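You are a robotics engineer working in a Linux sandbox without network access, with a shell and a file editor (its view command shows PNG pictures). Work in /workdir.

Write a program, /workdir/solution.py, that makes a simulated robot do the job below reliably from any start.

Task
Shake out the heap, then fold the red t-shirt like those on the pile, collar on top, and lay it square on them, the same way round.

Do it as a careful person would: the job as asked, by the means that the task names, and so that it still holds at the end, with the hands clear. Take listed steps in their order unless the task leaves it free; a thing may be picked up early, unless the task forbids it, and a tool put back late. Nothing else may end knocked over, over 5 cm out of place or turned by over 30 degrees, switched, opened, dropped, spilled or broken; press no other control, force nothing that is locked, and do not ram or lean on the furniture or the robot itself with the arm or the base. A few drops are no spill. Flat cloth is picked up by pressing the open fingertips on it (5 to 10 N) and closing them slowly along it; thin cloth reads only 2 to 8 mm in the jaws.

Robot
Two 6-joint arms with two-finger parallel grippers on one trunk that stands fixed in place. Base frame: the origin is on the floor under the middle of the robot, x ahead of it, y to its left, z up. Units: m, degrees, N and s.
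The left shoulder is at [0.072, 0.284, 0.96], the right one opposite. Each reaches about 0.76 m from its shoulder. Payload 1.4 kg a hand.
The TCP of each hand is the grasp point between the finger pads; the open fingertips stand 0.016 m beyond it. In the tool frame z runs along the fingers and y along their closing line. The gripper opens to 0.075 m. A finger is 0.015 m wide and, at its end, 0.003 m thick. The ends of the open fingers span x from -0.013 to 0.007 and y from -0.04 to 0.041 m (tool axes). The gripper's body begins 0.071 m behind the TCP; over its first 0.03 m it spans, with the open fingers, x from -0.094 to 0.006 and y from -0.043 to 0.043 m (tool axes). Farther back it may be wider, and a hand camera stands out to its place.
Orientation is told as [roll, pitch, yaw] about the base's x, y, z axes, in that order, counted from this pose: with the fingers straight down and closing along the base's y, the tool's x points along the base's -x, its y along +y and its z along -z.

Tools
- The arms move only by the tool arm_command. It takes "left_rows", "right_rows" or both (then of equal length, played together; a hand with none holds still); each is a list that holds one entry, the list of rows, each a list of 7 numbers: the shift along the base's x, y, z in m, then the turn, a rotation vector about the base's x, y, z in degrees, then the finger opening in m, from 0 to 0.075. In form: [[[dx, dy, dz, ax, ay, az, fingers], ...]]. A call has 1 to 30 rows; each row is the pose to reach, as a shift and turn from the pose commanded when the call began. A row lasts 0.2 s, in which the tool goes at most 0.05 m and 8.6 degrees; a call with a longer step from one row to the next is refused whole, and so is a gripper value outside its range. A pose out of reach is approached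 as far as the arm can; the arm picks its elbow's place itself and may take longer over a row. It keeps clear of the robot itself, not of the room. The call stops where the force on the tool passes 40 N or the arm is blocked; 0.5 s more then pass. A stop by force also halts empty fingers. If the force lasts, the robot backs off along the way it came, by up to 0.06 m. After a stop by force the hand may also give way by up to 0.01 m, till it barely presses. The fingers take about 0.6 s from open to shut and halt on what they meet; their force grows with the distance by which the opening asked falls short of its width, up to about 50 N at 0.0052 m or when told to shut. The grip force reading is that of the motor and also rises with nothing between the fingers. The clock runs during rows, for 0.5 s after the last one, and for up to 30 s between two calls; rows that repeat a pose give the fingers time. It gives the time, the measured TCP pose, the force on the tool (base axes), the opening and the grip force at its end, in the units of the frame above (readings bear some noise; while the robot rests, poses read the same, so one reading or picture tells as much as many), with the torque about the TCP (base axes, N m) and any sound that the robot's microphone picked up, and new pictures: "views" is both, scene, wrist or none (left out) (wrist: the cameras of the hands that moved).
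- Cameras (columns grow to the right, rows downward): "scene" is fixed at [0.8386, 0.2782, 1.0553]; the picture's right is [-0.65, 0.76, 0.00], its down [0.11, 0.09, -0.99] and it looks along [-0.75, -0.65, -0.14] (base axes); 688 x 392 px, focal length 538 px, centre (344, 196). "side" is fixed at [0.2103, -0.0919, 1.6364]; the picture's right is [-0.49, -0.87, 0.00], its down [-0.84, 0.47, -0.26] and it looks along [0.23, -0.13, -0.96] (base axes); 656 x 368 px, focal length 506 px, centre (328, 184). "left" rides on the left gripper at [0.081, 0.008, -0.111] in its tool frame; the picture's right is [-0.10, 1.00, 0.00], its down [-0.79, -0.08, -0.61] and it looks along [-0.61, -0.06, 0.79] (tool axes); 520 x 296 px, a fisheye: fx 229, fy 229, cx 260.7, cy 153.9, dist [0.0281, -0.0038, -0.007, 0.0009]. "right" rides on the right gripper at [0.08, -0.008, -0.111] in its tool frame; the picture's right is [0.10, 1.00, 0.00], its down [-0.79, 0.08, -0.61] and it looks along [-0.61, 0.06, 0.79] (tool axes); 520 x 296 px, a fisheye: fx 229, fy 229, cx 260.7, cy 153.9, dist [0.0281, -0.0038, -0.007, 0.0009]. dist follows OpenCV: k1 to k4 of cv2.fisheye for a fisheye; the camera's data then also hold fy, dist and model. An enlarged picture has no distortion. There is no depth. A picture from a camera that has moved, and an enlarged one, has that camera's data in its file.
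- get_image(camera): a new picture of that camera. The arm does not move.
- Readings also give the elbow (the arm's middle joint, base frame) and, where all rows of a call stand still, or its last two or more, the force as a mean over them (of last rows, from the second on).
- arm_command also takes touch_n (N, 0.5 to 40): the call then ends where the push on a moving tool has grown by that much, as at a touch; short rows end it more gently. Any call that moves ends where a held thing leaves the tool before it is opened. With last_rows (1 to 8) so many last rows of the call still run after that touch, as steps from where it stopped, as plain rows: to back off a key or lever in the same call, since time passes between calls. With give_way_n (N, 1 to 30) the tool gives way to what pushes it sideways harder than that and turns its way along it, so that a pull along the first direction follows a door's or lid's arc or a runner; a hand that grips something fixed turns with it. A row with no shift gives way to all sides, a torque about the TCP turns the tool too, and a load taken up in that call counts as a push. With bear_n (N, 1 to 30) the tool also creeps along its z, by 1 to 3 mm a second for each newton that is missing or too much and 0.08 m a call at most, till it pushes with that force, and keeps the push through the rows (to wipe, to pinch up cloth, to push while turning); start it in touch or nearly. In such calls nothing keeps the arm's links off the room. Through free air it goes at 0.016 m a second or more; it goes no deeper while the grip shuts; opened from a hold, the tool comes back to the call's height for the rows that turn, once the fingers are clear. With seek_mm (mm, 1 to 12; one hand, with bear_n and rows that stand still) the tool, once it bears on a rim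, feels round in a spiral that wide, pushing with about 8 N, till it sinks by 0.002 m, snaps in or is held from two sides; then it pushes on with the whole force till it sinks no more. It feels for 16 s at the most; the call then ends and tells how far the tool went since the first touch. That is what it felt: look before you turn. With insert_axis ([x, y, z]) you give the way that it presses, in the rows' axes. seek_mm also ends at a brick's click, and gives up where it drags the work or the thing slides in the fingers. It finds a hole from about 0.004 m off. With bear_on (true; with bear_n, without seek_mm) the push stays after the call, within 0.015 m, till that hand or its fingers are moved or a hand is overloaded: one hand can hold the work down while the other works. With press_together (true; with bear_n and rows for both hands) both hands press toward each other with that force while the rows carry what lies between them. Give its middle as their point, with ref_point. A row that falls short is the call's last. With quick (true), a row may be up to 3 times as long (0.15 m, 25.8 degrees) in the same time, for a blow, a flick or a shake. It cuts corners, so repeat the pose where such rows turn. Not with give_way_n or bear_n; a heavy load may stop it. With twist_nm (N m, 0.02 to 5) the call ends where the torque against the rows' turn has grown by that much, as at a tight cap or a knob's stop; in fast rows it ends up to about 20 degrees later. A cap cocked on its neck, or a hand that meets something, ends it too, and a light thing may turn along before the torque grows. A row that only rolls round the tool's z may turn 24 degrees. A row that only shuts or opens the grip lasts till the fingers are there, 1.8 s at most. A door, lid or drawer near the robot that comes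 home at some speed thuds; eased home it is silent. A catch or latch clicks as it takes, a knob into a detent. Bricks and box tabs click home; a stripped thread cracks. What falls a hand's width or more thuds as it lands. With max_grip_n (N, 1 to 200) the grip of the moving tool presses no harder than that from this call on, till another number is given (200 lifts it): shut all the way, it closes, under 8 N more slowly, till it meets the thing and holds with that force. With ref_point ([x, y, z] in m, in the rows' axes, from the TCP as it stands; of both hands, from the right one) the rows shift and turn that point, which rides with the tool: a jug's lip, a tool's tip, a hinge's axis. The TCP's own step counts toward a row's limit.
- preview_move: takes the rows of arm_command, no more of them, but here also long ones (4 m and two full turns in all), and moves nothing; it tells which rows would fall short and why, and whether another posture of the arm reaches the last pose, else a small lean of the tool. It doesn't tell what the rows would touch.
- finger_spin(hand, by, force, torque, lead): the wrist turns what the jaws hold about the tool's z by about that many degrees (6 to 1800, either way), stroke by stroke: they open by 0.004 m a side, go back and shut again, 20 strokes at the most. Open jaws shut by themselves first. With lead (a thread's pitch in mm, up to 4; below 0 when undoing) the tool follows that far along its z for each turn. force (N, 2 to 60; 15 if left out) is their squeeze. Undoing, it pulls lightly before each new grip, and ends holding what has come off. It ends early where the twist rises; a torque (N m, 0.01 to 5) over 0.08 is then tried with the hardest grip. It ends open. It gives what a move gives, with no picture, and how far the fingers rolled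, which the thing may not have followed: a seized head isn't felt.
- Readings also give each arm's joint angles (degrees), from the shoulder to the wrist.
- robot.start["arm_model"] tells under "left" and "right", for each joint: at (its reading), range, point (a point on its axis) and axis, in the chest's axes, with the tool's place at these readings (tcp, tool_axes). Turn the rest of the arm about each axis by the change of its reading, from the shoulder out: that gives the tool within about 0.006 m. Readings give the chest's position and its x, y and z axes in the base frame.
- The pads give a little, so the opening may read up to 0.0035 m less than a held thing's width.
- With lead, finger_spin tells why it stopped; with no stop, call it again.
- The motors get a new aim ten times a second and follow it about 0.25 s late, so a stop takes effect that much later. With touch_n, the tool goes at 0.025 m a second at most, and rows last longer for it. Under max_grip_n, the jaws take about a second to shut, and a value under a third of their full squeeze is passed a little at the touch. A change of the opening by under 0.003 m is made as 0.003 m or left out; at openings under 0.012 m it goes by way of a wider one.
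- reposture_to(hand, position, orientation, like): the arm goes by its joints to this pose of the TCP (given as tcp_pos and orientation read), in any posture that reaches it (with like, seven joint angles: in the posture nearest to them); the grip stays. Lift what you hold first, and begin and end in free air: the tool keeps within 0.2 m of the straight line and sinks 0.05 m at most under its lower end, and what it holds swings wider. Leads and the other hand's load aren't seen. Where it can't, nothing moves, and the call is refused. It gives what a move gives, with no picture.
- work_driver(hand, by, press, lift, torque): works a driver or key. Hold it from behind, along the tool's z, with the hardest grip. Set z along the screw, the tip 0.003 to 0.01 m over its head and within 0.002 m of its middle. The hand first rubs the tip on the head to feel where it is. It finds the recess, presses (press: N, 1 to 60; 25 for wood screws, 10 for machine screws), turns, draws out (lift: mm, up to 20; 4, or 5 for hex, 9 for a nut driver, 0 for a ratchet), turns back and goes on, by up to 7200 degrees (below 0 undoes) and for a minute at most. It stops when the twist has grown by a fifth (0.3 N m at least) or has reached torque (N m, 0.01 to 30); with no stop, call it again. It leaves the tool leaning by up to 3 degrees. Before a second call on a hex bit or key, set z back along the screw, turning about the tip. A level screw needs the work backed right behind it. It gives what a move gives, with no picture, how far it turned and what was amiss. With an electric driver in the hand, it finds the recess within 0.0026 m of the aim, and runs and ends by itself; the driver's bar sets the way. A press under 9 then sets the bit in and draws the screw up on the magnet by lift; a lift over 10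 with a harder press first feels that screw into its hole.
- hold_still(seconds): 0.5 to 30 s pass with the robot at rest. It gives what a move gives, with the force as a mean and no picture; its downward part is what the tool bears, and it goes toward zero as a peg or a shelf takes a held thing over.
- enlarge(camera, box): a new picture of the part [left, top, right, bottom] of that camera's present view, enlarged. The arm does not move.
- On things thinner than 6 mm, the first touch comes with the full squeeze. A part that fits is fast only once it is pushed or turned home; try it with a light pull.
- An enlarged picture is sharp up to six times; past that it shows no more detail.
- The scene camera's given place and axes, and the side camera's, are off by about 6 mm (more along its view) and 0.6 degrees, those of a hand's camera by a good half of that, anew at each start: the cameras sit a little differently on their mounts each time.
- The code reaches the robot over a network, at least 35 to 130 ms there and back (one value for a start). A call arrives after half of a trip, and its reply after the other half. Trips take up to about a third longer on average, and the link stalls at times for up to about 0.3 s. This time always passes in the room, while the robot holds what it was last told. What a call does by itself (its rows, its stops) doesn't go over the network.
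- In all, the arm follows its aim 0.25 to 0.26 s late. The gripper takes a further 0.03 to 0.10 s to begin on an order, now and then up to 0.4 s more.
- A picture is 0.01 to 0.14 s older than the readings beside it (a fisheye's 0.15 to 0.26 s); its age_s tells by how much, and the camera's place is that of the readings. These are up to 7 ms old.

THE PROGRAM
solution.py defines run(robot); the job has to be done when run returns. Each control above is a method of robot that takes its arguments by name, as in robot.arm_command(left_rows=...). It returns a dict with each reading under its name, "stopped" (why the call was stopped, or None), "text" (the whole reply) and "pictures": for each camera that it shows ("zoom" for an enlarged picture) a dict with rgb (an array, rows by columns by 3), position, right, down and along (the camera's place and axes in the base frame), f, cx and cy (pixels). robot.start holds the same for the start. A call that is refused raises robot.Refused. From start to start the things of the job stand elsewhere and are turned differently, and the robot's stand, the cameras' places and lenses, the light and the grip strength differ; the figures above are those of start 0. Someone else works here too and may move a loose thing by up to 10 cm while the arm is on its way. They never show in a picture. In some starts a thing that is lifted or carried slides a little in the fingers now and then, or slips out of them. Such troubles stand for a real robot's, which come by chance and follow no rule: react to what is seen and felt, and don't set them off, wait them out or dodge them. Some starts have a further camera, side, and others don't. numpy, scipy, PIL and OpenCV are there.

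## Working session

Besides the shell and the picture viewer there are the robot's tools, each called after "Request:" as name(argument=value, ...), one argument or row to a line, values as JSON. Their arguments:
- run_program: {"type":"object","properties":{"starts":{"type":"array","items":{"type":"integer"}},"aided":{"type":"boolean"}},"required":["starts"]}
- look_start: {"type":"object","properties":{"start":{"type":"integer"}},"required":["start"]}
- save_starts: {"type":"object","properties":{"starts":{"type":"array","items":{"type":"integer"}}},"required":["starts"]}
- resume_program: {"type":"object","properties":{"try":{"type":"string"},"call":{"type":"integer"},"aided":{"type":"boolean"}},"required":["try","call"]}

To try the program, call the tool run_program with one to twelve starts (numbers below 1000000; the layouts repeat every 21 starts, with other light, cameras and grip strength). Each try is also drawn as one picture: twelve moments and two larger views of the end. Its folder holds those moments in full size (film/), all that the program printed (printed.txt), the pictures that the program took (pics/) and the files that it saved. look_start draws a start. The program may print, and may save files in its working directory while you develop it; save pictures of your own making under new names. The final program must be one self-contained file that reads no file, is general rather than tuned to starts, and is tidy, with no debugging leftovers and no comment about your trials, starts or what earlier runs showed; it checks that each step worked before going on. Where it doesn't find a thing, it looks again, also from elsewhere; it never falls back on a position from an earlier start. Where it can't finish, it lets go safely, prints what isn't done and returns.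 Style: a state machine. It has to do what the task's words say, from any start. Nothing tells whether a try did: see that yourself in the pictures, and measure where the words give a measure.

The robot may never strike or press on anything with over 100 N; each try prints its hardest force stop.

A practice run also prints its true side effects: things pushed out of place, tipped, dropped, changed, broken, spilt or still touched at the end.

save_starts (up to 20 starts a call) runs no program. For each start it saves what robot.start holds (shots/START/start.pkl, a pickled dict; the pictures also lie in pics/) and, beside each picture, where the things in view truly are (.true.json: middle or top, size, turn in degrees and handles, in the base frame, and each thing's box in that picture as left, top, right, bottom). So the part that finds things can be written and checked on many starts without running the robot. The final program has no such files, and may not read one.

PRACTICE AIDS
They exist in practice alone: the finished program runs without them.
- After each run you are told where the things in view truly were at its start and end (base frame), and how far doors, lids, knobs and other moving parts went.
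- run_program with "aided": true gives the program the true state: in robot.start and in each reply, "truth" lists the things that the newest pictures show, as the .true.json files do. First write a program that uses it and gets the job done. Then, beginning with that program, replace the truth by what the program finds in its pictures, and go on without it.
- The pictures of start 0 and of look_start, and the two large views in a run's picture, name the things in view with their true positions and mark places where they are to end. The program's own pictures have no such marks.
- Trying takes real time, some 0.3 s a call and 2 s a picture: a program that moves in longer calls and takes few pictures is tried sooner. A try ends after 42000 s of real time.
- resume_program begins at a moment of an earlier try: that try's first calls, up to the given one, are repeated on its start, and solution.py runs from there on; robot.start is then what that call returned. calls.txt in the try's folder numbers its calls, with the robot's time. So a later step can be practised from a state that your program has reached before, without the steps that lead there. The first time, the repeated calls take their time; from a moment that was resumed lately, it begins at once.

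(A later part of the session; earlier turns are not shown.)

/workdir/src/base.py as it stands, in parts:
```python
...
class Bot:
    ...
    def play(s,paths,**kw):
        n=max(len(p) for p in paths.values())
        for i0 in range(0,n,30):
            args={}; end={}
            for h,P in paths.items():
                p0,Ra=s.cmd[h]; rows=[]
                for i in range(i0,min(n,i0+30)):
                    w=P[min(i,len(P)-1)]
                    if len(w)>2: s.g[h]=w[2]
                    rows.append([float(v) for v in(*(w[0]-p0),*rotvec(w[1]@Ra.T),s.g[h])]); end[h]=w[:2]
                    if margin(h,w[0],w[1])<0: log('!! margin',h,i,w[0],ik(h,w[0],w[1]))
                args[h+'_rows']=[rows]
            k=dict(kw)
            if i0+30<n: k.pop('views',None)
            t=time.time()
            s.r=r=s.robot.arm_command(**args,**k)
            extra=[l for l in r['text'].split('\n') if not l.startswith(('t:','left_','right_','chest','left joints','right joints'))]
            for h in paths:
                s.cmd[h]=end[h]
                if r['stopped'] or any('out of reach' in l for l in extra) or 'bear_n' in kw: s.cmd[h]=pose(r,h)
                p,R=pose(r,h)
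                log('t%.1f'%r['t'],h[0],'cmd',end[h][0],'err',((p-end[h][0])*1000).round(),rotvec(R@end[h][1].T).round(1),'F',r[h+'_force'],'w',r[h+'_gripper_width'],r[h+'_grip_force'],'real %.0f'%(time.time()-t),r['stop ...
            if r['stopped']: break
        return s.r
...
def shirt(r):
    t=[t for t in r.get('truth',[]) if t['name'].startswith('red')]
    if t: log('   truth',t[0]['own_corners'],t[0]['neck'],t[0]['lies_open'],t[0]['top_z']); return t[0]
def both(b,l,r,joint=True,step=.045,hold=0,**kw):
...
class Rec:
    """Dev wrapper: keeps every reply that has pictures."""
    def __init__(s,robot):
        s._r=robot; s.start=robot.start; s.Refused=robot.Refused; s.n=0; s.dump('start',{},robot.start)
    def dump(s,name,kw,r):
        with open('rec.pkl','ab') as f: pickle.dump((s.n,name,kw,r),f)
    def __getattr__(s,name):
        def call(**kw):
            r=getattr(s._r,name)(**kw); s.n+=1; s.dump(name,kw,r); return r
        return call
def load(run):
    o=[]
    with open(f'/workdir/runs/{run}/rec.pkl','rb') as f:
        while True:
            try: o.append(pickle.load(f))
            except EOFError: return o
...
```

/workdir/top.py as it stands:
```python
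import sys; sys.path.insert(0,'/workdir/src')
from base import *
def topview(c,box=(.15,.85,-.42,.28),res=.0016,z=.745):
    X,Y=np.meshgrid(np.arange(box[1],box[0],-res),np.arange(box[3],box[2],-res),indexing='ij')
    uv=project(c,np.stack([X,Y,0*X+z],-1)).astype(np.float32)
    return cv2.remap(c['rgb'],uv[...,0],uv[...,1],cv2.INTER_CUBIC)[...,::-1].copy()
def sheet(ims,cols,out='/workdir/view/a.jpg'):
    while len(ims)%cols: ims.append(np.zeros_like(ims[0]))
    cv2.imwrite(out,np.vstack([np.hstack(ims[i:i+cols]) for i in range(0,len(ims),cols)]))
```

View /workdir/view/a.jpg

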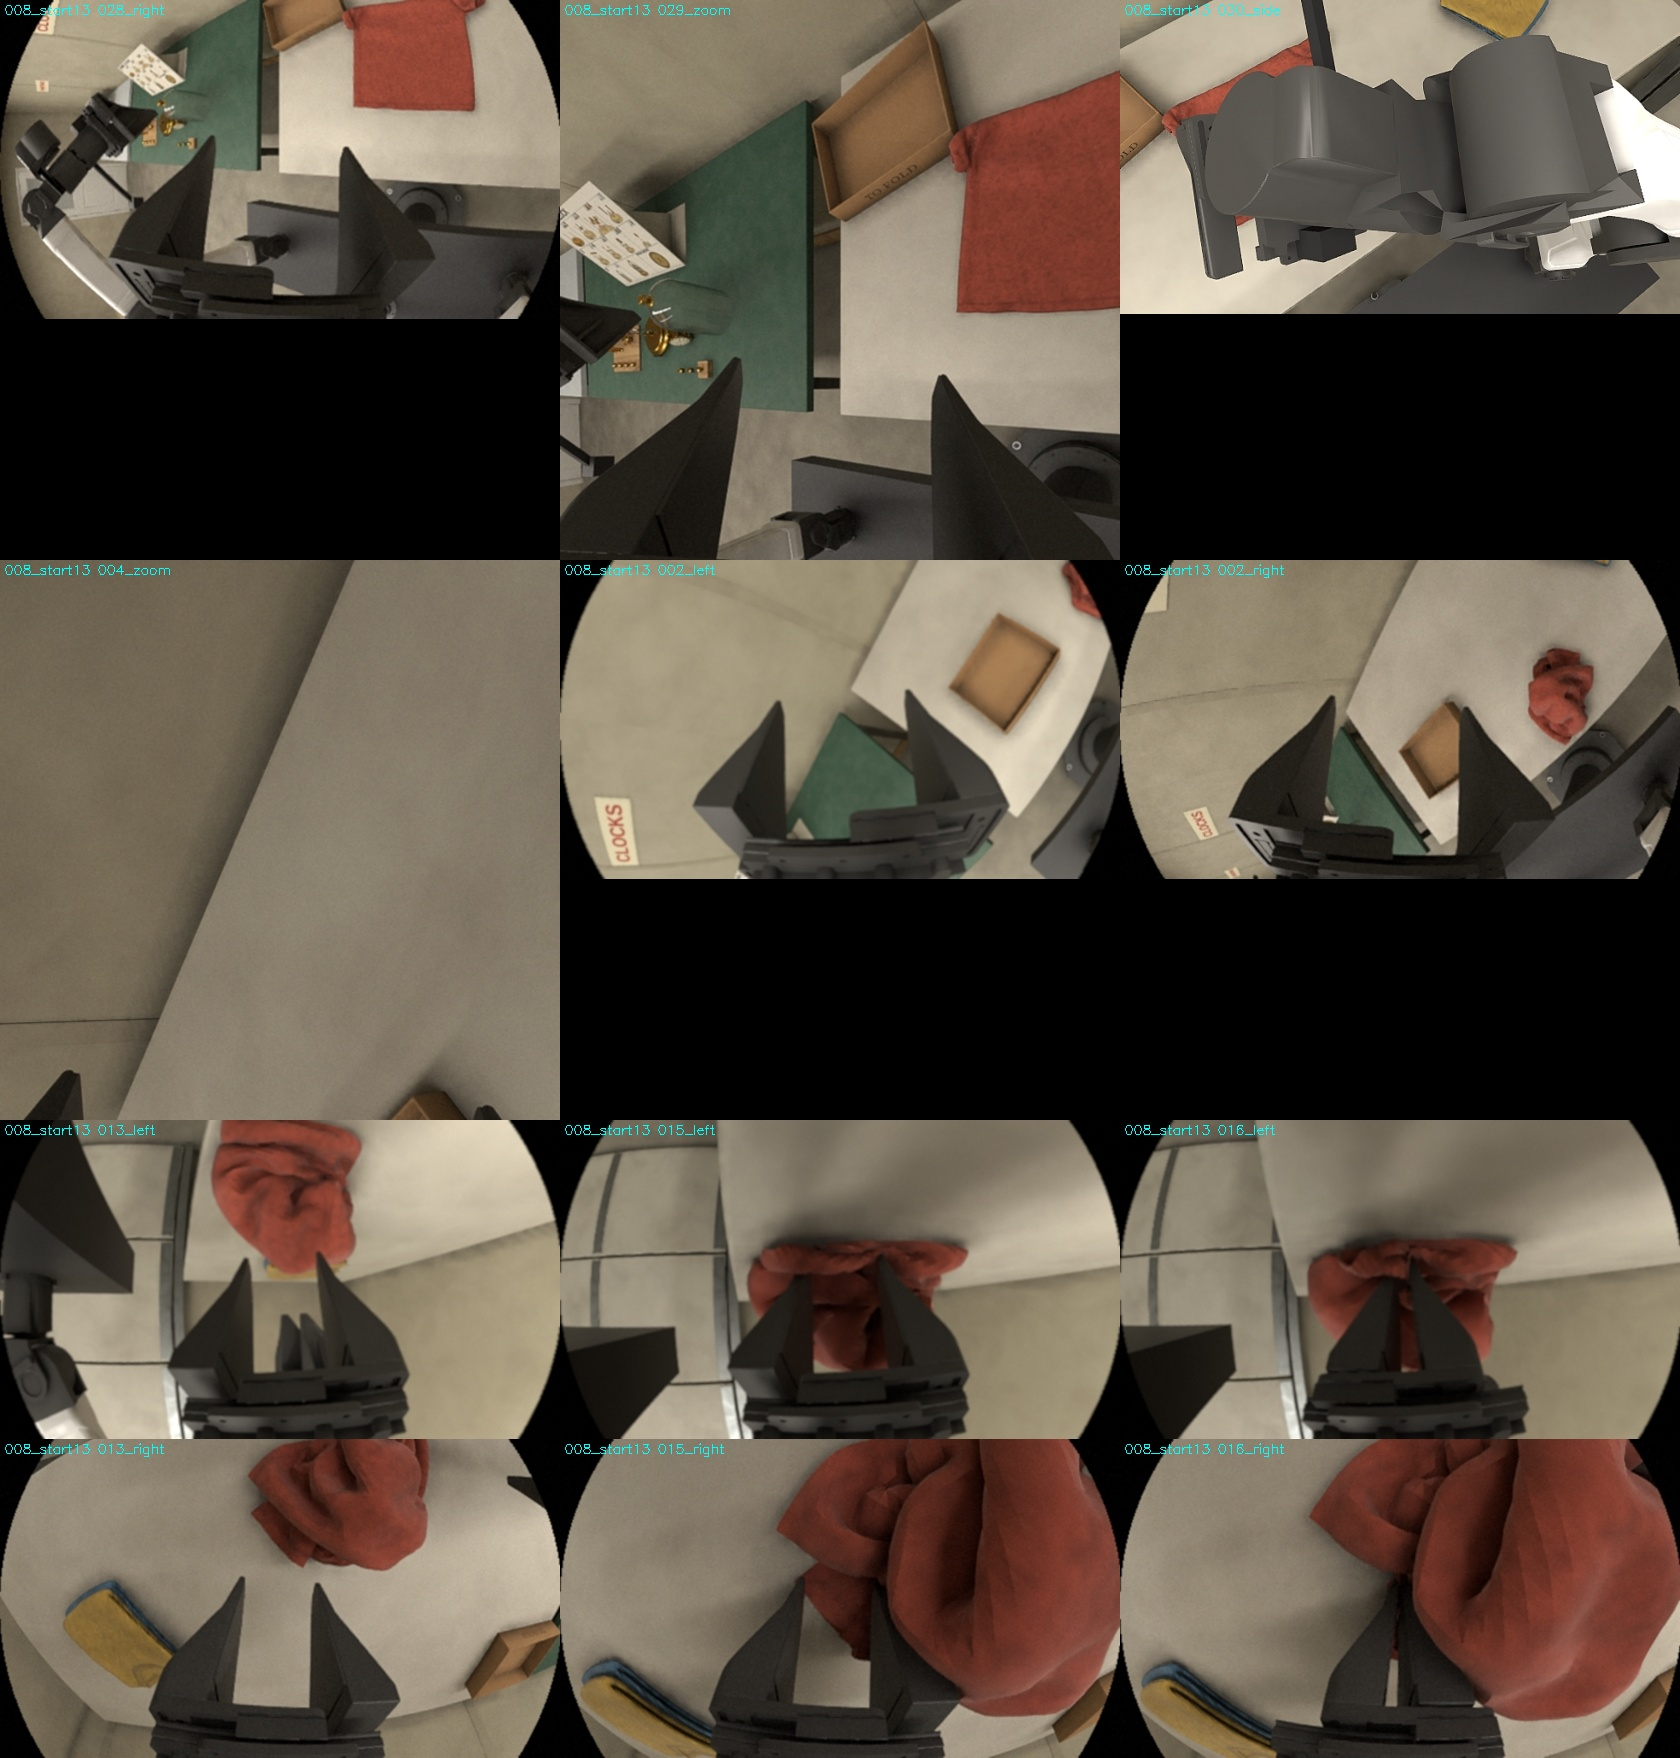

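```bash
cd /workdir; python3 - <<'EOF'
from top import *
ims=[]
for s in [0,1,2,3,5,6,7,8,9,12,13,14]:
    L=load(f'008_start{s}'); z=[x for x in L if x[1]=='arm_command'][-1][3]
    im=topview(z['pictures']['right'],res=.002); cv2.putText(im,str(s),(5,25),0,.8,(0,255,255),2)
    t=[t for x in L for t in x[3].get('truth',[]) if t['name'][0]=='r'][-1]
    for i,p in enumerate(t['own_corners']+[t['neck']]): cv2.circle(im,(int((.28-p[1])/.002),int((.85-p[0])/.002)),3,[(255,0,0),(255,0,0),(0,255,0),(0,255,0),(255,255,255)][i],-1)
    ims.append(im)
    print(s,[ (x[3]['left_gripper_width'],x[3]['right_gripper_width']) for x in L if x[0]==14], [(round(x[3]['left_tcp_pos'][2],3),x[3]['left_force'][2],round(x[3]['right_tcp_pos'][2],3),x[3]['right_force'][2],x[3]['t']) for x in L if x[0] in(11,12)])
sheet(ims,4)
EOF
```

```text
0 [(0.0032, 0.0)] [(0.778, 3.9, 0.765, 1.7, 27.6), (0.777, 6.3, 0.758, 7.3, 37.5)]
1 [(0.0039, 0.0083)] [(0.771, 2.2, 0.766, 3.6, 28.0), (0.765, 7.0, 0.761, 7.4, 41.2)]
2 [(0.0027, 0.0076)] [(0.771, 2.5, 0.762, 7.3, 28.3), (0.77, 2.7, 0.761, 5.5, 35.9)]
3 [(0.0041, 0.0067)] [(0.761, 2.5, 0.761, 7.7, 28.5), (0.758, 1.1, 0.761, 7.5, 42.2)]
5 [(0.0049, 0.0024)] [(0.76, 4.0, 0.759, 5.7, 27.6), (0.761, 2.7, 0.758, 6.7, 31.8)]
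6 [(0.0086, 0.0016)] [(0.764, 0.2, 0.761, 9.3, 28.4), (0.76, 2.7, 0.76, 6.9, 36.8)]
7 [(0.0028, 0.0046)] [(0.777, 3.8, 0.762, 1.0, 29.9), (0.777, 6.7, 0.757, 7.8, 38.4)]
8 [(0.0038, 0.0076)] [(0.774, 2.0, 0.763, 2.2, 28.4), (0.768, 6.6, 0.76, 6.6, 38.0)]
9 [(0.0031, 0.0051)] [(0.759, 1.4, 0.76, 8.0, 27.8), (0.759, 0.1, 0.764, 1.2, 31.0)]
12 [(0.0041, 0.0064)] [(0.757, 3.7, 0.765, 13.5, 28.8), (0.76, 1.3, 0.759, 9.7, 37.1)]
13 [(0.0064, 0.0024)] [(0.763, 5.4, 0.757, 9.2, 28.6), (0.764, 4.3, 0.757, 8.5, 41.4)]
14 [(0.0049, 0.0072)] [(0.776, 4.6, 0.76, 11.0, 28.8), (0.776, 4.8, 0.759, 12.3, 37.4)]
```

View /workdir/view/a.jpg

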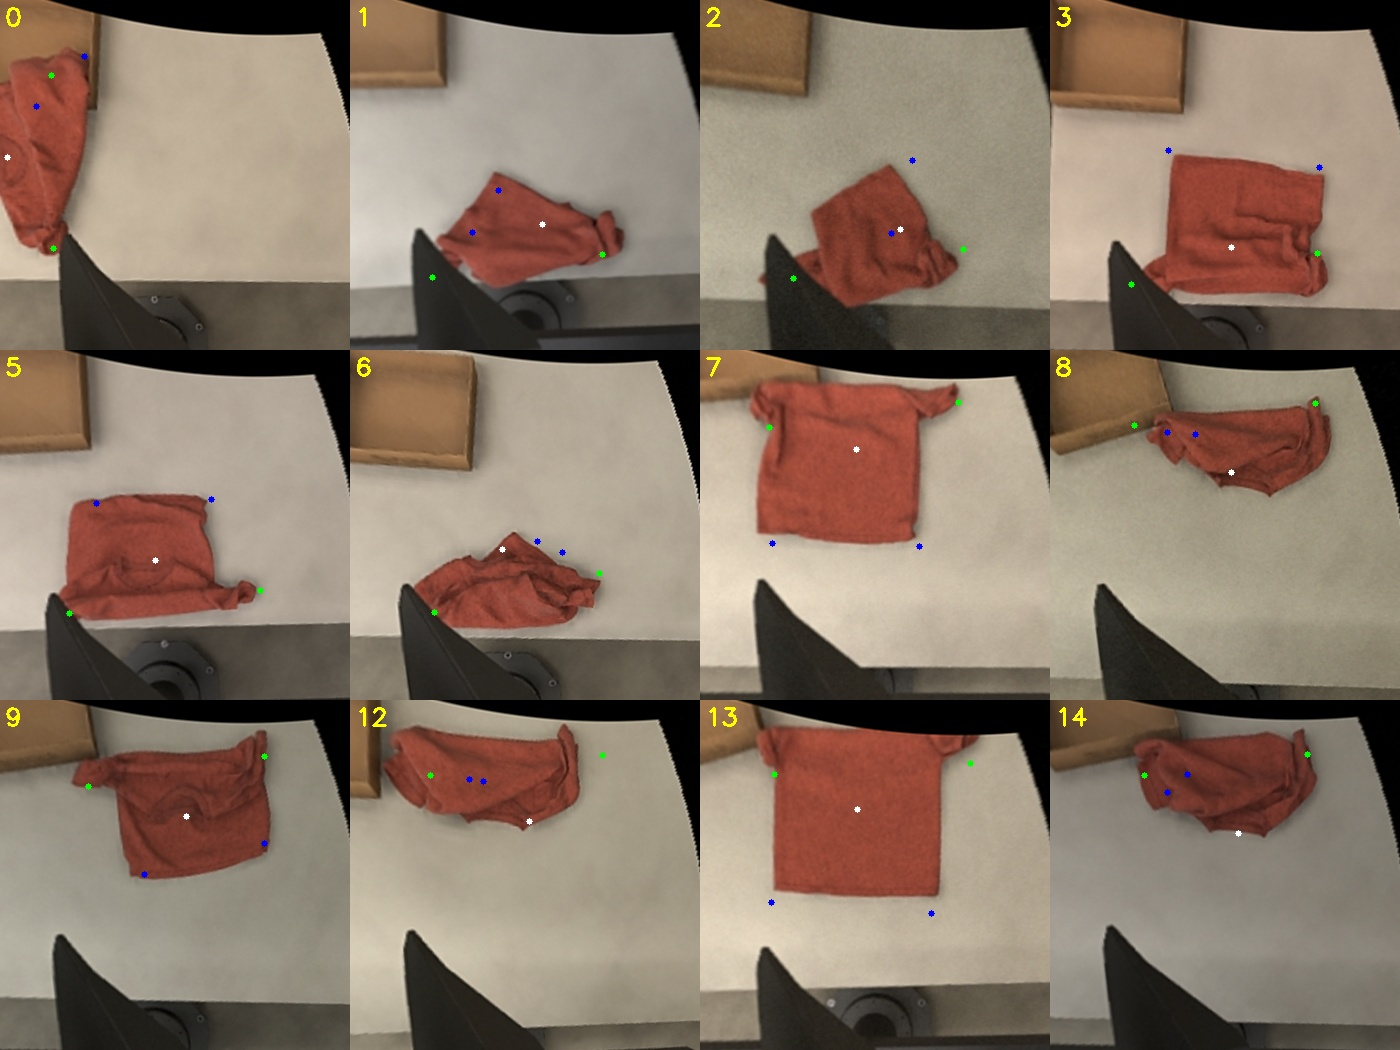

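```bash
cd /workdir; ls; wc -l src/*.py solution.py *.py
```

```text
fake.py
hand_masks.pkl
mont.py
pics
runs
shots
solution.py
src
start0
top.py
view
vsearch.py
  150 src/base.py
   45 solution.py
   30 fake.py
   13 mont.py
   45 solution.py
    9 top.py
   31 vsearch.py
  323 total
```

```bash
cd /workdir; cat src/base.py; cat solution.py
```

```text
import time
import numpy as np, cv2
from scipy.spatial.transform import Rotation as Rot
np.set_printoptions(precision=3,suppress=True,linewidth=200)
def log(*a):
    with open('log.txt','a') as f: print(*a,file=f)
HANDS=('left','right')
R0=np.diag([-1.,1,-1])
SIDE={'left':-1.,'right':1.}
BASE={'left':np.array([.06,.3,.96]),'right':np.array([.06,-.3,.96])}
UPPER,FORE,FORE_UP,LINK,HAND_Z,HAND_X=.264,.245,.06,.074,.1663,.044
LOW=np.array([-148,-88,2,-88,2,-118.]); HIGH=np.array([173,118,175,88,178,118.])
def rx(a):
    c,s=np.cos(np.radians(a)),np.sin(np.radians(a)); return np.array([[1,0,0],[0,c,-s],[0,s,c]])
def ry(a):
    c,s=np.cos(np.radians(a)),np.sin(np.radians(a)); return np.array([[c,0,s],[0,1,0],[-s,0,c]])
def rz(a):
    c,s=np.cos(np.radians(a)),np.sin(np.radians(a)); return np.array([[c,-s,0],[s,c,0],[0,0,1]])
def ori(yaw=0,tilt=0,spin=0):
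    return rz(yaw)@ry(-tilt)@rz(spin)@R0
def chain(h,q):
    s=SIDE[h]; R=rz(s*q[0]); sh=BASE[h]+R@[.02,0,0]
    R=R@ry(q[1]); el=sh+R@[0,0,UPPER]
    R=R@ry(q[2]-90); j4=el+R@[FORE,0,FORE_UP]
    R=R@ry(q[3]-90); w=j4+R@[0,0,-LINK]
    R=R@rx(-s*(q[4]-90))@rz(-s*q[5])@R0
    return sh,el,j4,w,w+R@[HAND_X,0,HAND_Z],R
def fk(h,q): return chain(h,q)[4:]
def ik(h,p,R):
    s=SIDE[h]; w=p-R@[HAND_X,0,HAND_Z]-BASE[h]
    az=np.degrees(np.arctan2(w[1],w[0])); M=rz(-az)@R@R0
    phi=np.degrees(np.arctan2(M[0,2],M[2,2])); a=np.degrees(np.arcsin(np.clip(-M[1,2],-1,1))); b=np.degrees(np.arctan2(M[1,0],M[1,1]))
    x=np.hypot(w[0],w[1])-.02+LINK*np.sin(np.radians(phi)); z=w[2]+LINK*np.cos(np.radians(phi))
    L=np.hypot(FORE,FORE_UP); d=np.hypot(x,z)
    c=(d*d-UPPER**2-L*L)/(2*UPPER*L)
    if abs(c)>1: return None
    e=np.arccos(c); q2=np.degrees(np.arctan2(x,z)-np.arctan2(L*np.sin(e),UPPER+L*c))
    q3=np.degrees(e+np.arctan2(FORE_UP,FORE))
    return np.array([s*az,q2,q3,phi-q2-q3+180,90-s*a,-s*b])
def margin(h,p,R):
    q=ik(h,np.asarray(p,float),R)
    if q is None: return -99.
    return min((q-LOW).min(),(HIGH-q).min(),(q[2]-25)*.5)
def pose(r,h):
    return np.array(r[h+'_tcp_pos']), Rot.from_euler('xyz',r[h+'_orientation'],degrees=True).as_matrix()@R0
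def rotvec(R): return Rot.from_matrix(R).as_rotvec(degrees=True)
def rotm(v): return Rot.from_rotvec(v,degrees=True).as_matrix()
def line(a,b,step=.045,turn=8,n=None):
    (p0,Ra),(p1,Rb)=a,b; p1=np.array(p1,float); rv=rotvec(Rb@Ra.T)
    n=n or int(max(1,np.ceil(np.linalg.norm(p1-p0)/step),np.ceil(np.linalg.norm(rv)/turn)))
    return [(p0+(p1-p0)*i/n,rotm(rv*i/n)@Ra) for i in range(1,n+1)]
def jline(h,a,b,step=.045,turn=8):
    qa,qb=ik(h,*a),ik(h,np.array(b[0],float),b[1])
    for n in range(1,100):
        P=[fk(h,qa+(qb-qa)*i/n) for i in range(n+1)]
        if all(np.linalg.norm(u[0]-v[0])<step and np.linalg.norm(rotvec(u[1]@v[1].T))<turn for u,v in zip(P,P[1:])): return P[1:]
class Bot:
    def __init__(s,robot):
        s.robot=robot; s.r=robot.start
        s.cmd={h:pose(s.r,h) for h in HANDS}; s.g={h:(.075 if s.r[h+'_gripper_width']>.02 else 0.) for h in HANDS}
    def play(s,paths,**kw):
        n=max(len(p) for p in paths.values())
        for i0 in range(0,n,30):
            args={}; end={}
            for h,P in paths.items():
                p0,Ra=s.cmd[h]; rows=[]
                for i in range(i0,min(n,i0+30)):
                    w=P[min(i,len(P)-1)]
                    if len(w)>2: s.g[h]=w[2]
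                    rows.append([float(v) for v in(*(w[0]-p0),*rotvec(w[1]@Ra.T),s.g[h])]); end[h]=w[:2]
                    if margin(h,w[0],w[1])<0: log('!! margin',h,i,w[0],ik(h,w[0],w[1]))
                args[h+'_rows']=[rows]
            k=dict(kw)
            if i0+30<n: k.pop('views',None)
            t=time.time()
            s.r=r=s.robot.arm_command(**args,**k)
            extra=[l for l in r['text'].split('\n') if not l.startswith(('t:','left_','right_','chest','left joints','right joints'))]
            for h in paths:
                s.cmd[h]=end[h]
                if r['stopped'] or any('out of reach' in l for l in extra) or 'bear_n' in kw: s.cmd[h]=pose(r,h)
                p,R=pose(r,h)
                log('t%.1f'%r['t'],h[0],'cmd',end[h][0],'err',((p-end[h][0])*1000).round(),rotvec(R@end[h][1].T).round(1),'F',r[h+'_force'],'w',r[h+'_gripper_width'],r[h+'_grip_force'],'real %.0f'%(time.time()-t),r['stopped'] or '',*extra)
            if r['stopped']: break
        return s.r
    def go(s,h,p=None,R=None,g=None,step=.045,hold=0,joint=False,**kw):
        b=(s.cmd[h][0] if p is None else np.array(p,float),s.cmd[h][1] if R is None else R)
        P=jline(h,s.cmd[h],b,step) if joint else line(s.cmd[h],b,step)
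        if g is not None: s.g[h]=g
        return s.play({h:P+[P[-1]]*hold},**kw)
def project(c,P):
    P=np.asarray(P,float)-c['position']; x,y,z=P@c['right'],P@c['down'],P@c['along']
    if 'dist' in c:
        r=np.hypot(x,y)+1e-12; t=np.arctan2(r,z); k=c['dist']; t2=t*t
        td=t*(1+t2*(k[0]+t2*(k[1]+t2*(k[2]+t2*k[3]))))
        return np.stack([c['cx']+c['f']*td*x/r,c['cy']+c['fy']*td*y/r],-1)
    z=np.maximum(z,1e-6)
    return np.stack([c['cx']+c['f']*x/z,c['cy']+c['f']*y/z],-1)
def rays(c,uv):
    uv=np.asarray(uv,float); x=(uv[...,0]-c['cx'])/c['f']; y=(uv[...,1]-c['cy'])/c.get('fy',c['f']); z=np.ones_like(x)
    if 'dist' in c:
        td=np.hypot(x,y)+1e-12; t=td.copy(); k=c['dist']
        for _ in range(8):
            t2=t*t; t=td/(1+t2*(k[0]+t2*(k[1]+t2*(k[2]+t2*k[3]))))
        x,y,z=x/td*np.sin(t),y/td*np.sin(t),np.cos(t)
    d=x[...,None]*c['right']+y[...,None]*c['down']+z[...,None]*c['along']
    return d/np.linalg.norm(d,axis=-1,keepdims=True)
def on_plane(c,uv,z):
    d=rays(c,uv); return c['position']+d*((z-c['position'][2])/d[...,2])[...,None]
def az_of(h,p): return np.degrees(np.arctan2(p[1]-BASE[h][1],p[0]-BASE[h][0]))
def out(h,p,tilt,spin=0,dyaw=0): return np.array(p,float),ori(az_of(h,p)+dyaw,tilt,spin)
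def easy(h,p,want=0,spin=0,m=4):
    for t in sorted(range(-20,121,2),key=lambda t:abs(t-want)):
        if margin(h,*out(h,p,t,spin))>m: return out(h,p,t,spin)
    raise ValueError(f'no reach {h} {p}')
def shirt(r):
    t=[t for t in r.get('truth',[]) if t['name'].startswith('red')]
    if t: log('   truth',t[0]['own_corners'],t[0]['neck'],t[0]['lies_open'],t[0]['top_z']); return t[0]
def both(b,l,r,joint=True,step=.045,hold=0,**kw):
    P={h:(jline(h,b.cmd[h],x,step) if joint else line(b.cmd[h],x,step)) for h,x in(('left',l),('right',r)) if x is not None}
    if not joint:
        n=max(map(len,P.values())); P={h:line(b.cmd[h],x,n=n) for h,x in(('left',l),('right',r)) if x is not None}
    n=max(map(len,P.values()))+hold
    return b.play({h:p+[p[-1]]*(n-len(p)) for h,p in P.items()},**kw)
def start_no():
    import os,re; return int(re.search(r'start(\d+)',os.getcwd()).group(1))
import pickle
class Rec:
    """Dev wrapper: keeps every reply that has pictures."""
    def __init__(s,robot):
        s._r=robot; s.start=robot.start; s.Refused=robot.Refused; s.n=0; s.dump('start',{},robot.start)
    def dump(s,name,kw,r):
        with open('rec.pkl','ab') as f: pickle.dump((s.n,name,kw,r),f)
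    def __getattr__(s,name):
        def call(**kw):
            r=getattr(s._r,name)(**kw); s.n+=1; s.dump(name,kw,r); return r
        return call
def load(run):
    o=[]
    with open(f'/workdir/runs/{run}/rec.pkl','rb') as f:
        while True:
            try: o.append(pickle.load(f))
            except EOFError: return o
def pinch_pose(h,p,psi,m=2):
    """fingers close along heading psi; least lean that is in reach"""
    best=None
    for flip in(0,180,-180):
        for tau in range(-50,49,2):
            R=ori(psi-90+flip,tau); mg=min(margin(h,p,R),margin(h,np.array(p)+[0,0,.06],R))
            if mg>m and (best is None or abs(tau)<best[0]): best=(abs(tau),R)
    return None if best is None else best[1]
import sys,pickle; sys.path.insert(0,'/workdir/src')
from base import *
VR=fk('right',[61,5,45,82,106,-112]); VL=fk('left',[-17,2,44,81,60,112])
def run(robot):
    robot=Rec(robot); b=Bot(robot); n=start_no(); k=[0,1,2,3,5,6,7,8,9,12,13,14].index(n)
    T={}
    def note(r):
        for t in r.get('truth',[]): T[t['name']]=t
    note(robot.start)
    both(b,fk('left',[10,0,55,82,90,0]),fk('right',[-22,14,43,74,99,-110]),hold=1,views='wrist'); note(b.r)
    both(b,VL,fk('right',[21,-7,56,83,104,-100]),hold=1,views='wrist'); note(b.r)
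    robot.enlarge(camera='right',box=[190,0,330,140])
    s=T['red t-shirt']; tr=T['cardboard flat']; edge=round(s['centre'][0]*20)/20-.1; left=round((s['centre'][1]+.02)*20)/20+.65
    c=np.array(tr['centre']); nrm=rz(tr['yaw']+90)@[1,0,0]; p=c-nrm*.1; p[2]=.78; psi=tr['yaw']+90
    if np.hypot(*(p-BASE['left'])[:2])>0:
        nrm=rz(tr['yaw']+180)@[1,0,0]; p=c+nrm*.13-(rz(tr["yaw"]+90)@[.075,0,0]); p[2]=.78; psi=tr['yaw']+180
    R=pinch_pose('left',p,psi); q=np.array([min(edge+.52,.69),left-.01,.783]); R2=pinch_pose('left',q,90)
    b.go('left',p+[0,0,.07],R,g=.05,joint=True,views='wrist'); b.go('left',p); b.go('left',g=0,max_grip_n=15)
    b.go('left',q,R2,step=.03,views='wrist'); b.go('left',g=.04,max_grip_n=200); b.go('left',q+[-.04,0,.08],views='wrist')
    # pinch both sleeves
    cs=np.array(s['centre']); A=sorted([np.array(x) for x in s['own_corners'][2:]],key=lambda x:-x[1]); G={}
    for h,a in zip(HANDS,A):
        d=(cs-a)[:2]; d/=np.linalg.norm(d); p=np.array([*(a[:2]+.012*d),.756])
        G[h]=easy(h,p,0,m=6) if h=='right' else out(h,p,45)
    op=[.04,.06][k%2]; b.g={h:op for h in HANDS}
    both(b,*[(G[h][0]+[0,0,.1]-.05*G[h][1][:,2],G[h][1]) for h in HANDS],views='wrist')
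    meth=k//2%3
    both(b,*[(G[h][0]+[0,0,[.003,-.008,-.014][meth]],G[h][1]) for h in HANDS],joint=False,step=.03,views='wrist')
    b.play({h:[(*b.cmd[h],op*(1-i/8)) for i in range(1,9)] for h in HANDS},views='wrist',**({'bear_n':5} if meth==0 else {}))
    both(b,easy('left',[.42,-.03,1.1],50),easy('right',[.42,-.31,1.1],50),joint=False)
    both(b,out('left',[.45,.2,1.28],85),out('right',[.45,-.2,1.28],85),joint=False,views='both'); shirt(b.r)
    both(b,out('left',[.45,.3,1.28],85),out('right',[.45,-.3,1.28],85),joint=False,step=.01,touch_n=5,views='both'); shirt(b.r)
    w=(pose(b.r,'left')[0][1]-pose(b.r,'right')[0][1])/2-.005; log('w',w); y0=-.06
    def at(x,z,t,**kw): return both(b,easy('left',[x,y0+w,z],t),easy('right',[x,y0-w,z],t),joint=False,**kw)
    if k<6:
        at(.68,1.2,88,hold=3,views='both'); shirt(b.r)
        at(.68,1.14,85); at(max(edge+.04,.27),.775,30,step=.035)
    else:
        at(.24,1.2,70,hold=3,views='both'); shirt(b.r)
        at(.24,1.0,45); at(.45,.82,40); at(.70,.785,50,step=.035)
    b.play({h:[(*b.cmd[h],.05)] for h in HANDS})
    both(b,*[(b.cmd[h][0]+[0,0,.04]-.06*b.cmd[h][1][:,2],b.cmd[h][1]) for h in HANDS],joint=False)
    b.g={h:.075 for h in HANDS}
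    both(b,fk('left',[-10,0,55,82,90,0]),VR,hold=1,views='both'); shirt(b.r)
    robot.enlarge(camera='right',box=[130,0,390,200]); robot.get_image(camera='side')
```

```bash
cd /workdir; cat top.py mont.py fake.py; ls runs | head -80; ls runs/008_start13 runs/008_start13/pics; cat runs/008_start13/calls.txt | cut -c1-150
```

```text
import sys; sys.path.insert(0,'/workdir/src')
from base import *
def topview(c,box=(.15,.85,-.42,.28),res=.0016,z=.745):
    X,Y=np.meshgrid(np.arange(box[1],box[0],-res),np.arange(box[3],box[2],-res),indexing='ij')
    uv=project(c,np.stack([X,Y,0*X+z],-1)).astype(np.float32)
    return cv2.remap(c['rgb'],uv[...,0],uv[...,1],cv2.INTER_CUBIC)[...,::-1].copy()
def sheet(ims,cols,out='/workdir/view/a.jpg'):
    while len(ims)%cols: ims.append(np.zeros_like(ims[0]))
    cv2.imwrite(out,np.vstack([np.hstack(ims[i:i+cols]) for i in range(0,len(ims),cols)]))
import sys,cv2,numpy as np
# usage: mont.py out cols width files...
out,cols,W=sys.argv[1],int(sys.argv[2]),int(sys.argv[3]); ims=[]
for f in sys.argv[4:]:
    im=cv2.imread(f); s=W/im.shape[1]
    im=cv2.resize(im,None,fx=s,fy=s,interpolation=cv2.INTER_AREA if s<1 else cv2.INTER_CUBIC)[:,:W]
    p=f.split('/'); cv2.putText(im,(p[1] if len(p)>2 else '')+' '+p[-1][:-4],(4,14),0,.45,(255,255,0),1); ims.append(im)
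rows=[]
for i in range(0,len(ims),cols):
    r=ims[i:i+cols]; H=max(x.shape[0] for x in r); M=np.zeros((H,W*cols,3),np.uint8)
    for j,x in enumerate(r): M[:x.shape[0],j*W:j*W+x.shape[1]]=x
    rows.append(M)
cv2.imwrite(out,np.vstack(rows))
"""Kinematic stand-in to catch crashes and unreachable rows: python3 fake.py START..."""
import sys,os,pickle,runpy; sys.path.insert(0,'/workdir/src')
from base import *
class Fake:
    class Refused(Exception): pass
    def __init__(s,n):
        L=pickle.load(open(f'/workdir/runs/006_start{n}/log.pkl','rb')) if n<12 else None
        s.start=pickle.load(open(f'/workdir/shots/{n}/start.pkl','rb')); T={}
        import json,glob
        for f in glob.glob(f'/workdir/shots/{n}/pics/*.true.json'):
            for t in json.load(open(f))['things']: T[t['name']]=t
        for r in L or []:
            for t in r.get('truth',[]): T[t['name']]=t
        s.start['truth']=list(T.values()); s.r=dict(s.start); s.p={h:pose(s.r,h) for h in HANDS}
    def arm_command(s,**kw):
        r=s.r=dict(s.r)
        for h in HANDS:
            if h+'_rows' not in kw: continue
            rows=np.array(kw[h+'_rows'][0]); k=3 if kw.get('quick') else 1; prev=np.zeros(7)
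            for w in rows:
                assert np.linalg.norm(w[:3]-prev[:3])<=.05*k and np.linalg.norm(rotvec(rotm(w[3:6])@rotm(prev[3:6]).T))<=8.6*k,('step',h); prev=w
            s.p[h]=p,R=(s.p[h][0]+w[:3],rotm(w[3:6])@s.p[h][1]); r[h+'_tcp_pos']=list(p); r[h+'_orientation']=list(Rot.from_matrix(R@R0).as_euler('xyz',degrees=True)); r[h+'_gripper_width']=max(w[6],.003)
        r['t']=r['t']+.2*len(rows)+.6; return r
    def __getattr__(s,n): return lambda **kw:s.r
for n in map(int,sys.argv[1:]):
    d=f'/tmp/fake_start{n}'; os.makedirs(d,exist_ok=True); os.chdir(d); os.system('rm -f *'); f=Fake(n)
    try: runpy.run_path('/workdir/solution.py')['run'](f)
    except Exception as e:
        import traceback; print(n,[l.strip()[:110] for l in traceback.format_exc().splitlines() if "solution" in l or "Error" in l][-2:])
    bad=[l for l in open('log.txt') if '!!' in l]; print(n,'t %.0f'%f.r['t'],len(bad),bad[:1])
003_start0
004_start0
004_start1
004_start2
004_start3
005_start0
006_start0
006_start1
006_start10
006_start11
006_start2
006_start3
006_start4
006_start5
006_start6
006_start7
006_start8
006_start9
007_start0
007_start1
007_start12
007_start13
007_start5
007_start8
008_start0
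008_start1
008_start12
008_start13
008_start14
008_start2
008_start3
008_start5
008_start6
008_start7
008_start8
008_start9
runs/008_start13:
calls.txt
film
film.png
log.txt
pics
printed.txt
rec.pkl
solution.py

runs/008_start13/pics:
000_left.json
000_left.png
000_right.json
000_right.png
000_scene.json
000_scene.png
000_side.json
000_side.png
001_left.json
001_left.png
001_right.json
001_right.png
002_left.json
002_left.png
002_right.json
002_right.png
004_zoom.json
004_zoom.png
005_left.json
005_left.png
009_left.json
009_left.png
012_left.json
012_left.png
013_left.json
013_left.png
013_right.json
013_right.png
015_left.json
015_left.png
015_right.json
015_right.png
016_left.json
016_left.png
016_right.json
016_right.png
019_left.json
019_left.png
019_right.json
019_right.png
019_scene.json
019_scene.png
020_left.json
020_left.png
020_right.json
020_right.png
020_scene.json
020_scene.png
021_left.json
021_left.png
021_right.json
021_right.png
021_scene.json
021_scene.png
028_left.json
028_left.png
028_right.json
028_right.png
028_scene.json
028_scene.png
029_zoom.json
029_zoom.png
030_side.json
030_side.png
1 3.4 s arm_command
2 7.7 s arm_command
3 7.8 s enlarge
4 12.3 s arm_command
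5 13.3 s arm_command
6 17.6 s arm_command
7 20.5 s arm_command
8 21.5 s arm_command
9 22.5 s arm_command
10 26.8 s arm_command
11 28.6 s arm_command
12 41.4 s arm_command
13 44.2 s arm_command
14 46.3 s arm_command
15 47.6 s arm_command
16 50.0 s arm_command
17 51.7 s arm_command
18 53.7 s arm_command
19 55.9 s arm_command
20 57.1 s arm_command
21 58.4 s arm_command
22 63.0 s arm_command
23 63.2 s enlarge
24 63.3 s get_image
```

View /workdir/start0/pics/000_side.png

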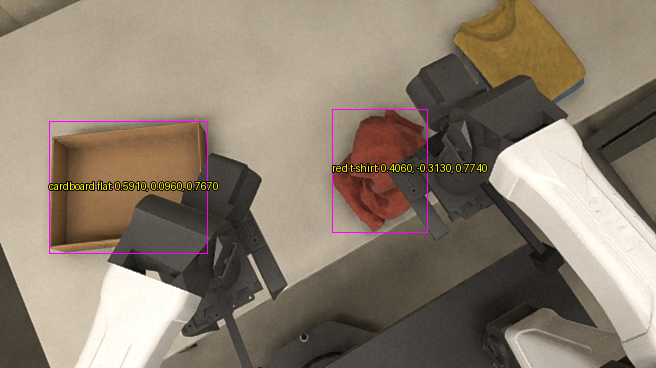

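```bash
cd /workdir; cat > /tmp/v.py <<'E'
import sys; sys.path.insert(0,'/workdir')
from top import *
ims=[]
for n in [0,1,2,3,5,6,7,8,9,12,13,14]:
    L=load(f'008_start{n}')
    z=[r for _,nm,kw,r in L if nm=='enlarge'][-1]
    c=z['pictures']['zoom']
    im=topview(c,box=(.15,.85,-.42,.28),res=.0018)
    cv2.putText(im,str(n),(5,20),0,.7,(0,255,255),2); ims.append(im)
    t=[t for _,nm,kw,r in L for t in r.get('truth',[]) if t['name'].startswith('red')][-1]
    print(n,t['own_corners'],t['neck'],t['lies_open'])
print(t)
sheet(ims,4)
E
python3 /tmp/v.py
```

```text
0 [[0.637, 0.207, 0.794], [0.737, 0.112, 0.746], [0.699, 0.178, 0.745], [0.354, 0.173, 0.751]] [0.535, 0.265, 0.742] 0.39
1 [[0.468, -0.016, 0.742], [0.384, 0.036, 0.749], [0.296, 0.116, 0.743], [0.341, -0.225, 0.759]] [0.401, -0.104, 0.742] 0.35
2 [[0.529, -0.145, 0.743], [0.382, -0.102, 0.746], [0.294, 0.094, 0.741], [0.352, -0.247, 0.752]] [0.39, -0.12, 0.741] 0.41
3 [[0.515, -0.259, 0.753], [0.548, 0.044, 0.75], [0.281, 0.117, 0.741], [0.344, -0.254, 0.773]] [0.355, -0.083, 0.742] 0.59
5 [[0.542, 0.088, 0.747], [0.551, -0.142, 0.742], [0.37, -0.24, 0.747], [0.324, 0.141, 0.76]] [0.43, -0.031, 0.746] 0.5
6 [[0.467, -0.094, 0.742], [0.444, -0.144, 0.753], [0.403, -0.219, 0.741], [0.325, 0.112, 0.747]] [0.451, -0.024, 0.751] 0.34
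7 [[0.463, 0.136, 0.742], [0.456, -0.159, 0.75], [0.745, -0.236, 0.748], [0.695, 0.142, 0.749]] [0.651, -0.032, 0.741] 0.63
8 [[0.681, -0.011, 0.741], [0.685, 0.046, 0.742], [0.699, 0.111, 0.757], [0.742, -0.25, 0.741]] [0.606, -0.082, 0.742] 0.34
9 [[0.562, -0.248, 0.742], [0.501, -0.008, 0.742], [0.677, 0.104, 0.741], [0.737, -0.249, 0.751]] [0.616, -0.092, 0.758] 0.5
12 [[0.686, 0.013, 0.741], [0.691, 0.041, 0.743], [0.699, 0.119, 0.742], [0.739, -0.224, 0.741]] [0.607, -0.079, 0.742] 0.36
13 [[0.444, 0.137, 0.747], [0.424, -0.182, 0.749], [0.723, -0.261, 0.744], [0.702, 0.131, 0.765]] [0.631, -0.035, 0.742] 0.7
14 [[0.702, 0.005, 0.742], [0.665, 0.046, 0.742], [0.7, 0.092, 0.751], [0.741, -0.234, 0.741]] [0.583, -0.097, 0.742] 0.37
{'name': 'red t-shirt', 'centre': [0.684, -0.065, 0.756], 'corners': [[0.778, -0.222, 0.766], [0.72, 0.094, 0.784], [0.618, 0.069, 0.742], [0.66, -0.24, 0.75]], 'top_z': 0.805, 'own_corners': [[0.702, 0.005, 0.742], [0.665, 0.046, 0.742], [0.7, 0.092, 0.751], [0.741, -0.234, 0.741]], 'lies_open': 0.37, 'neck': [0.583, -0.097, 0.742]}
```

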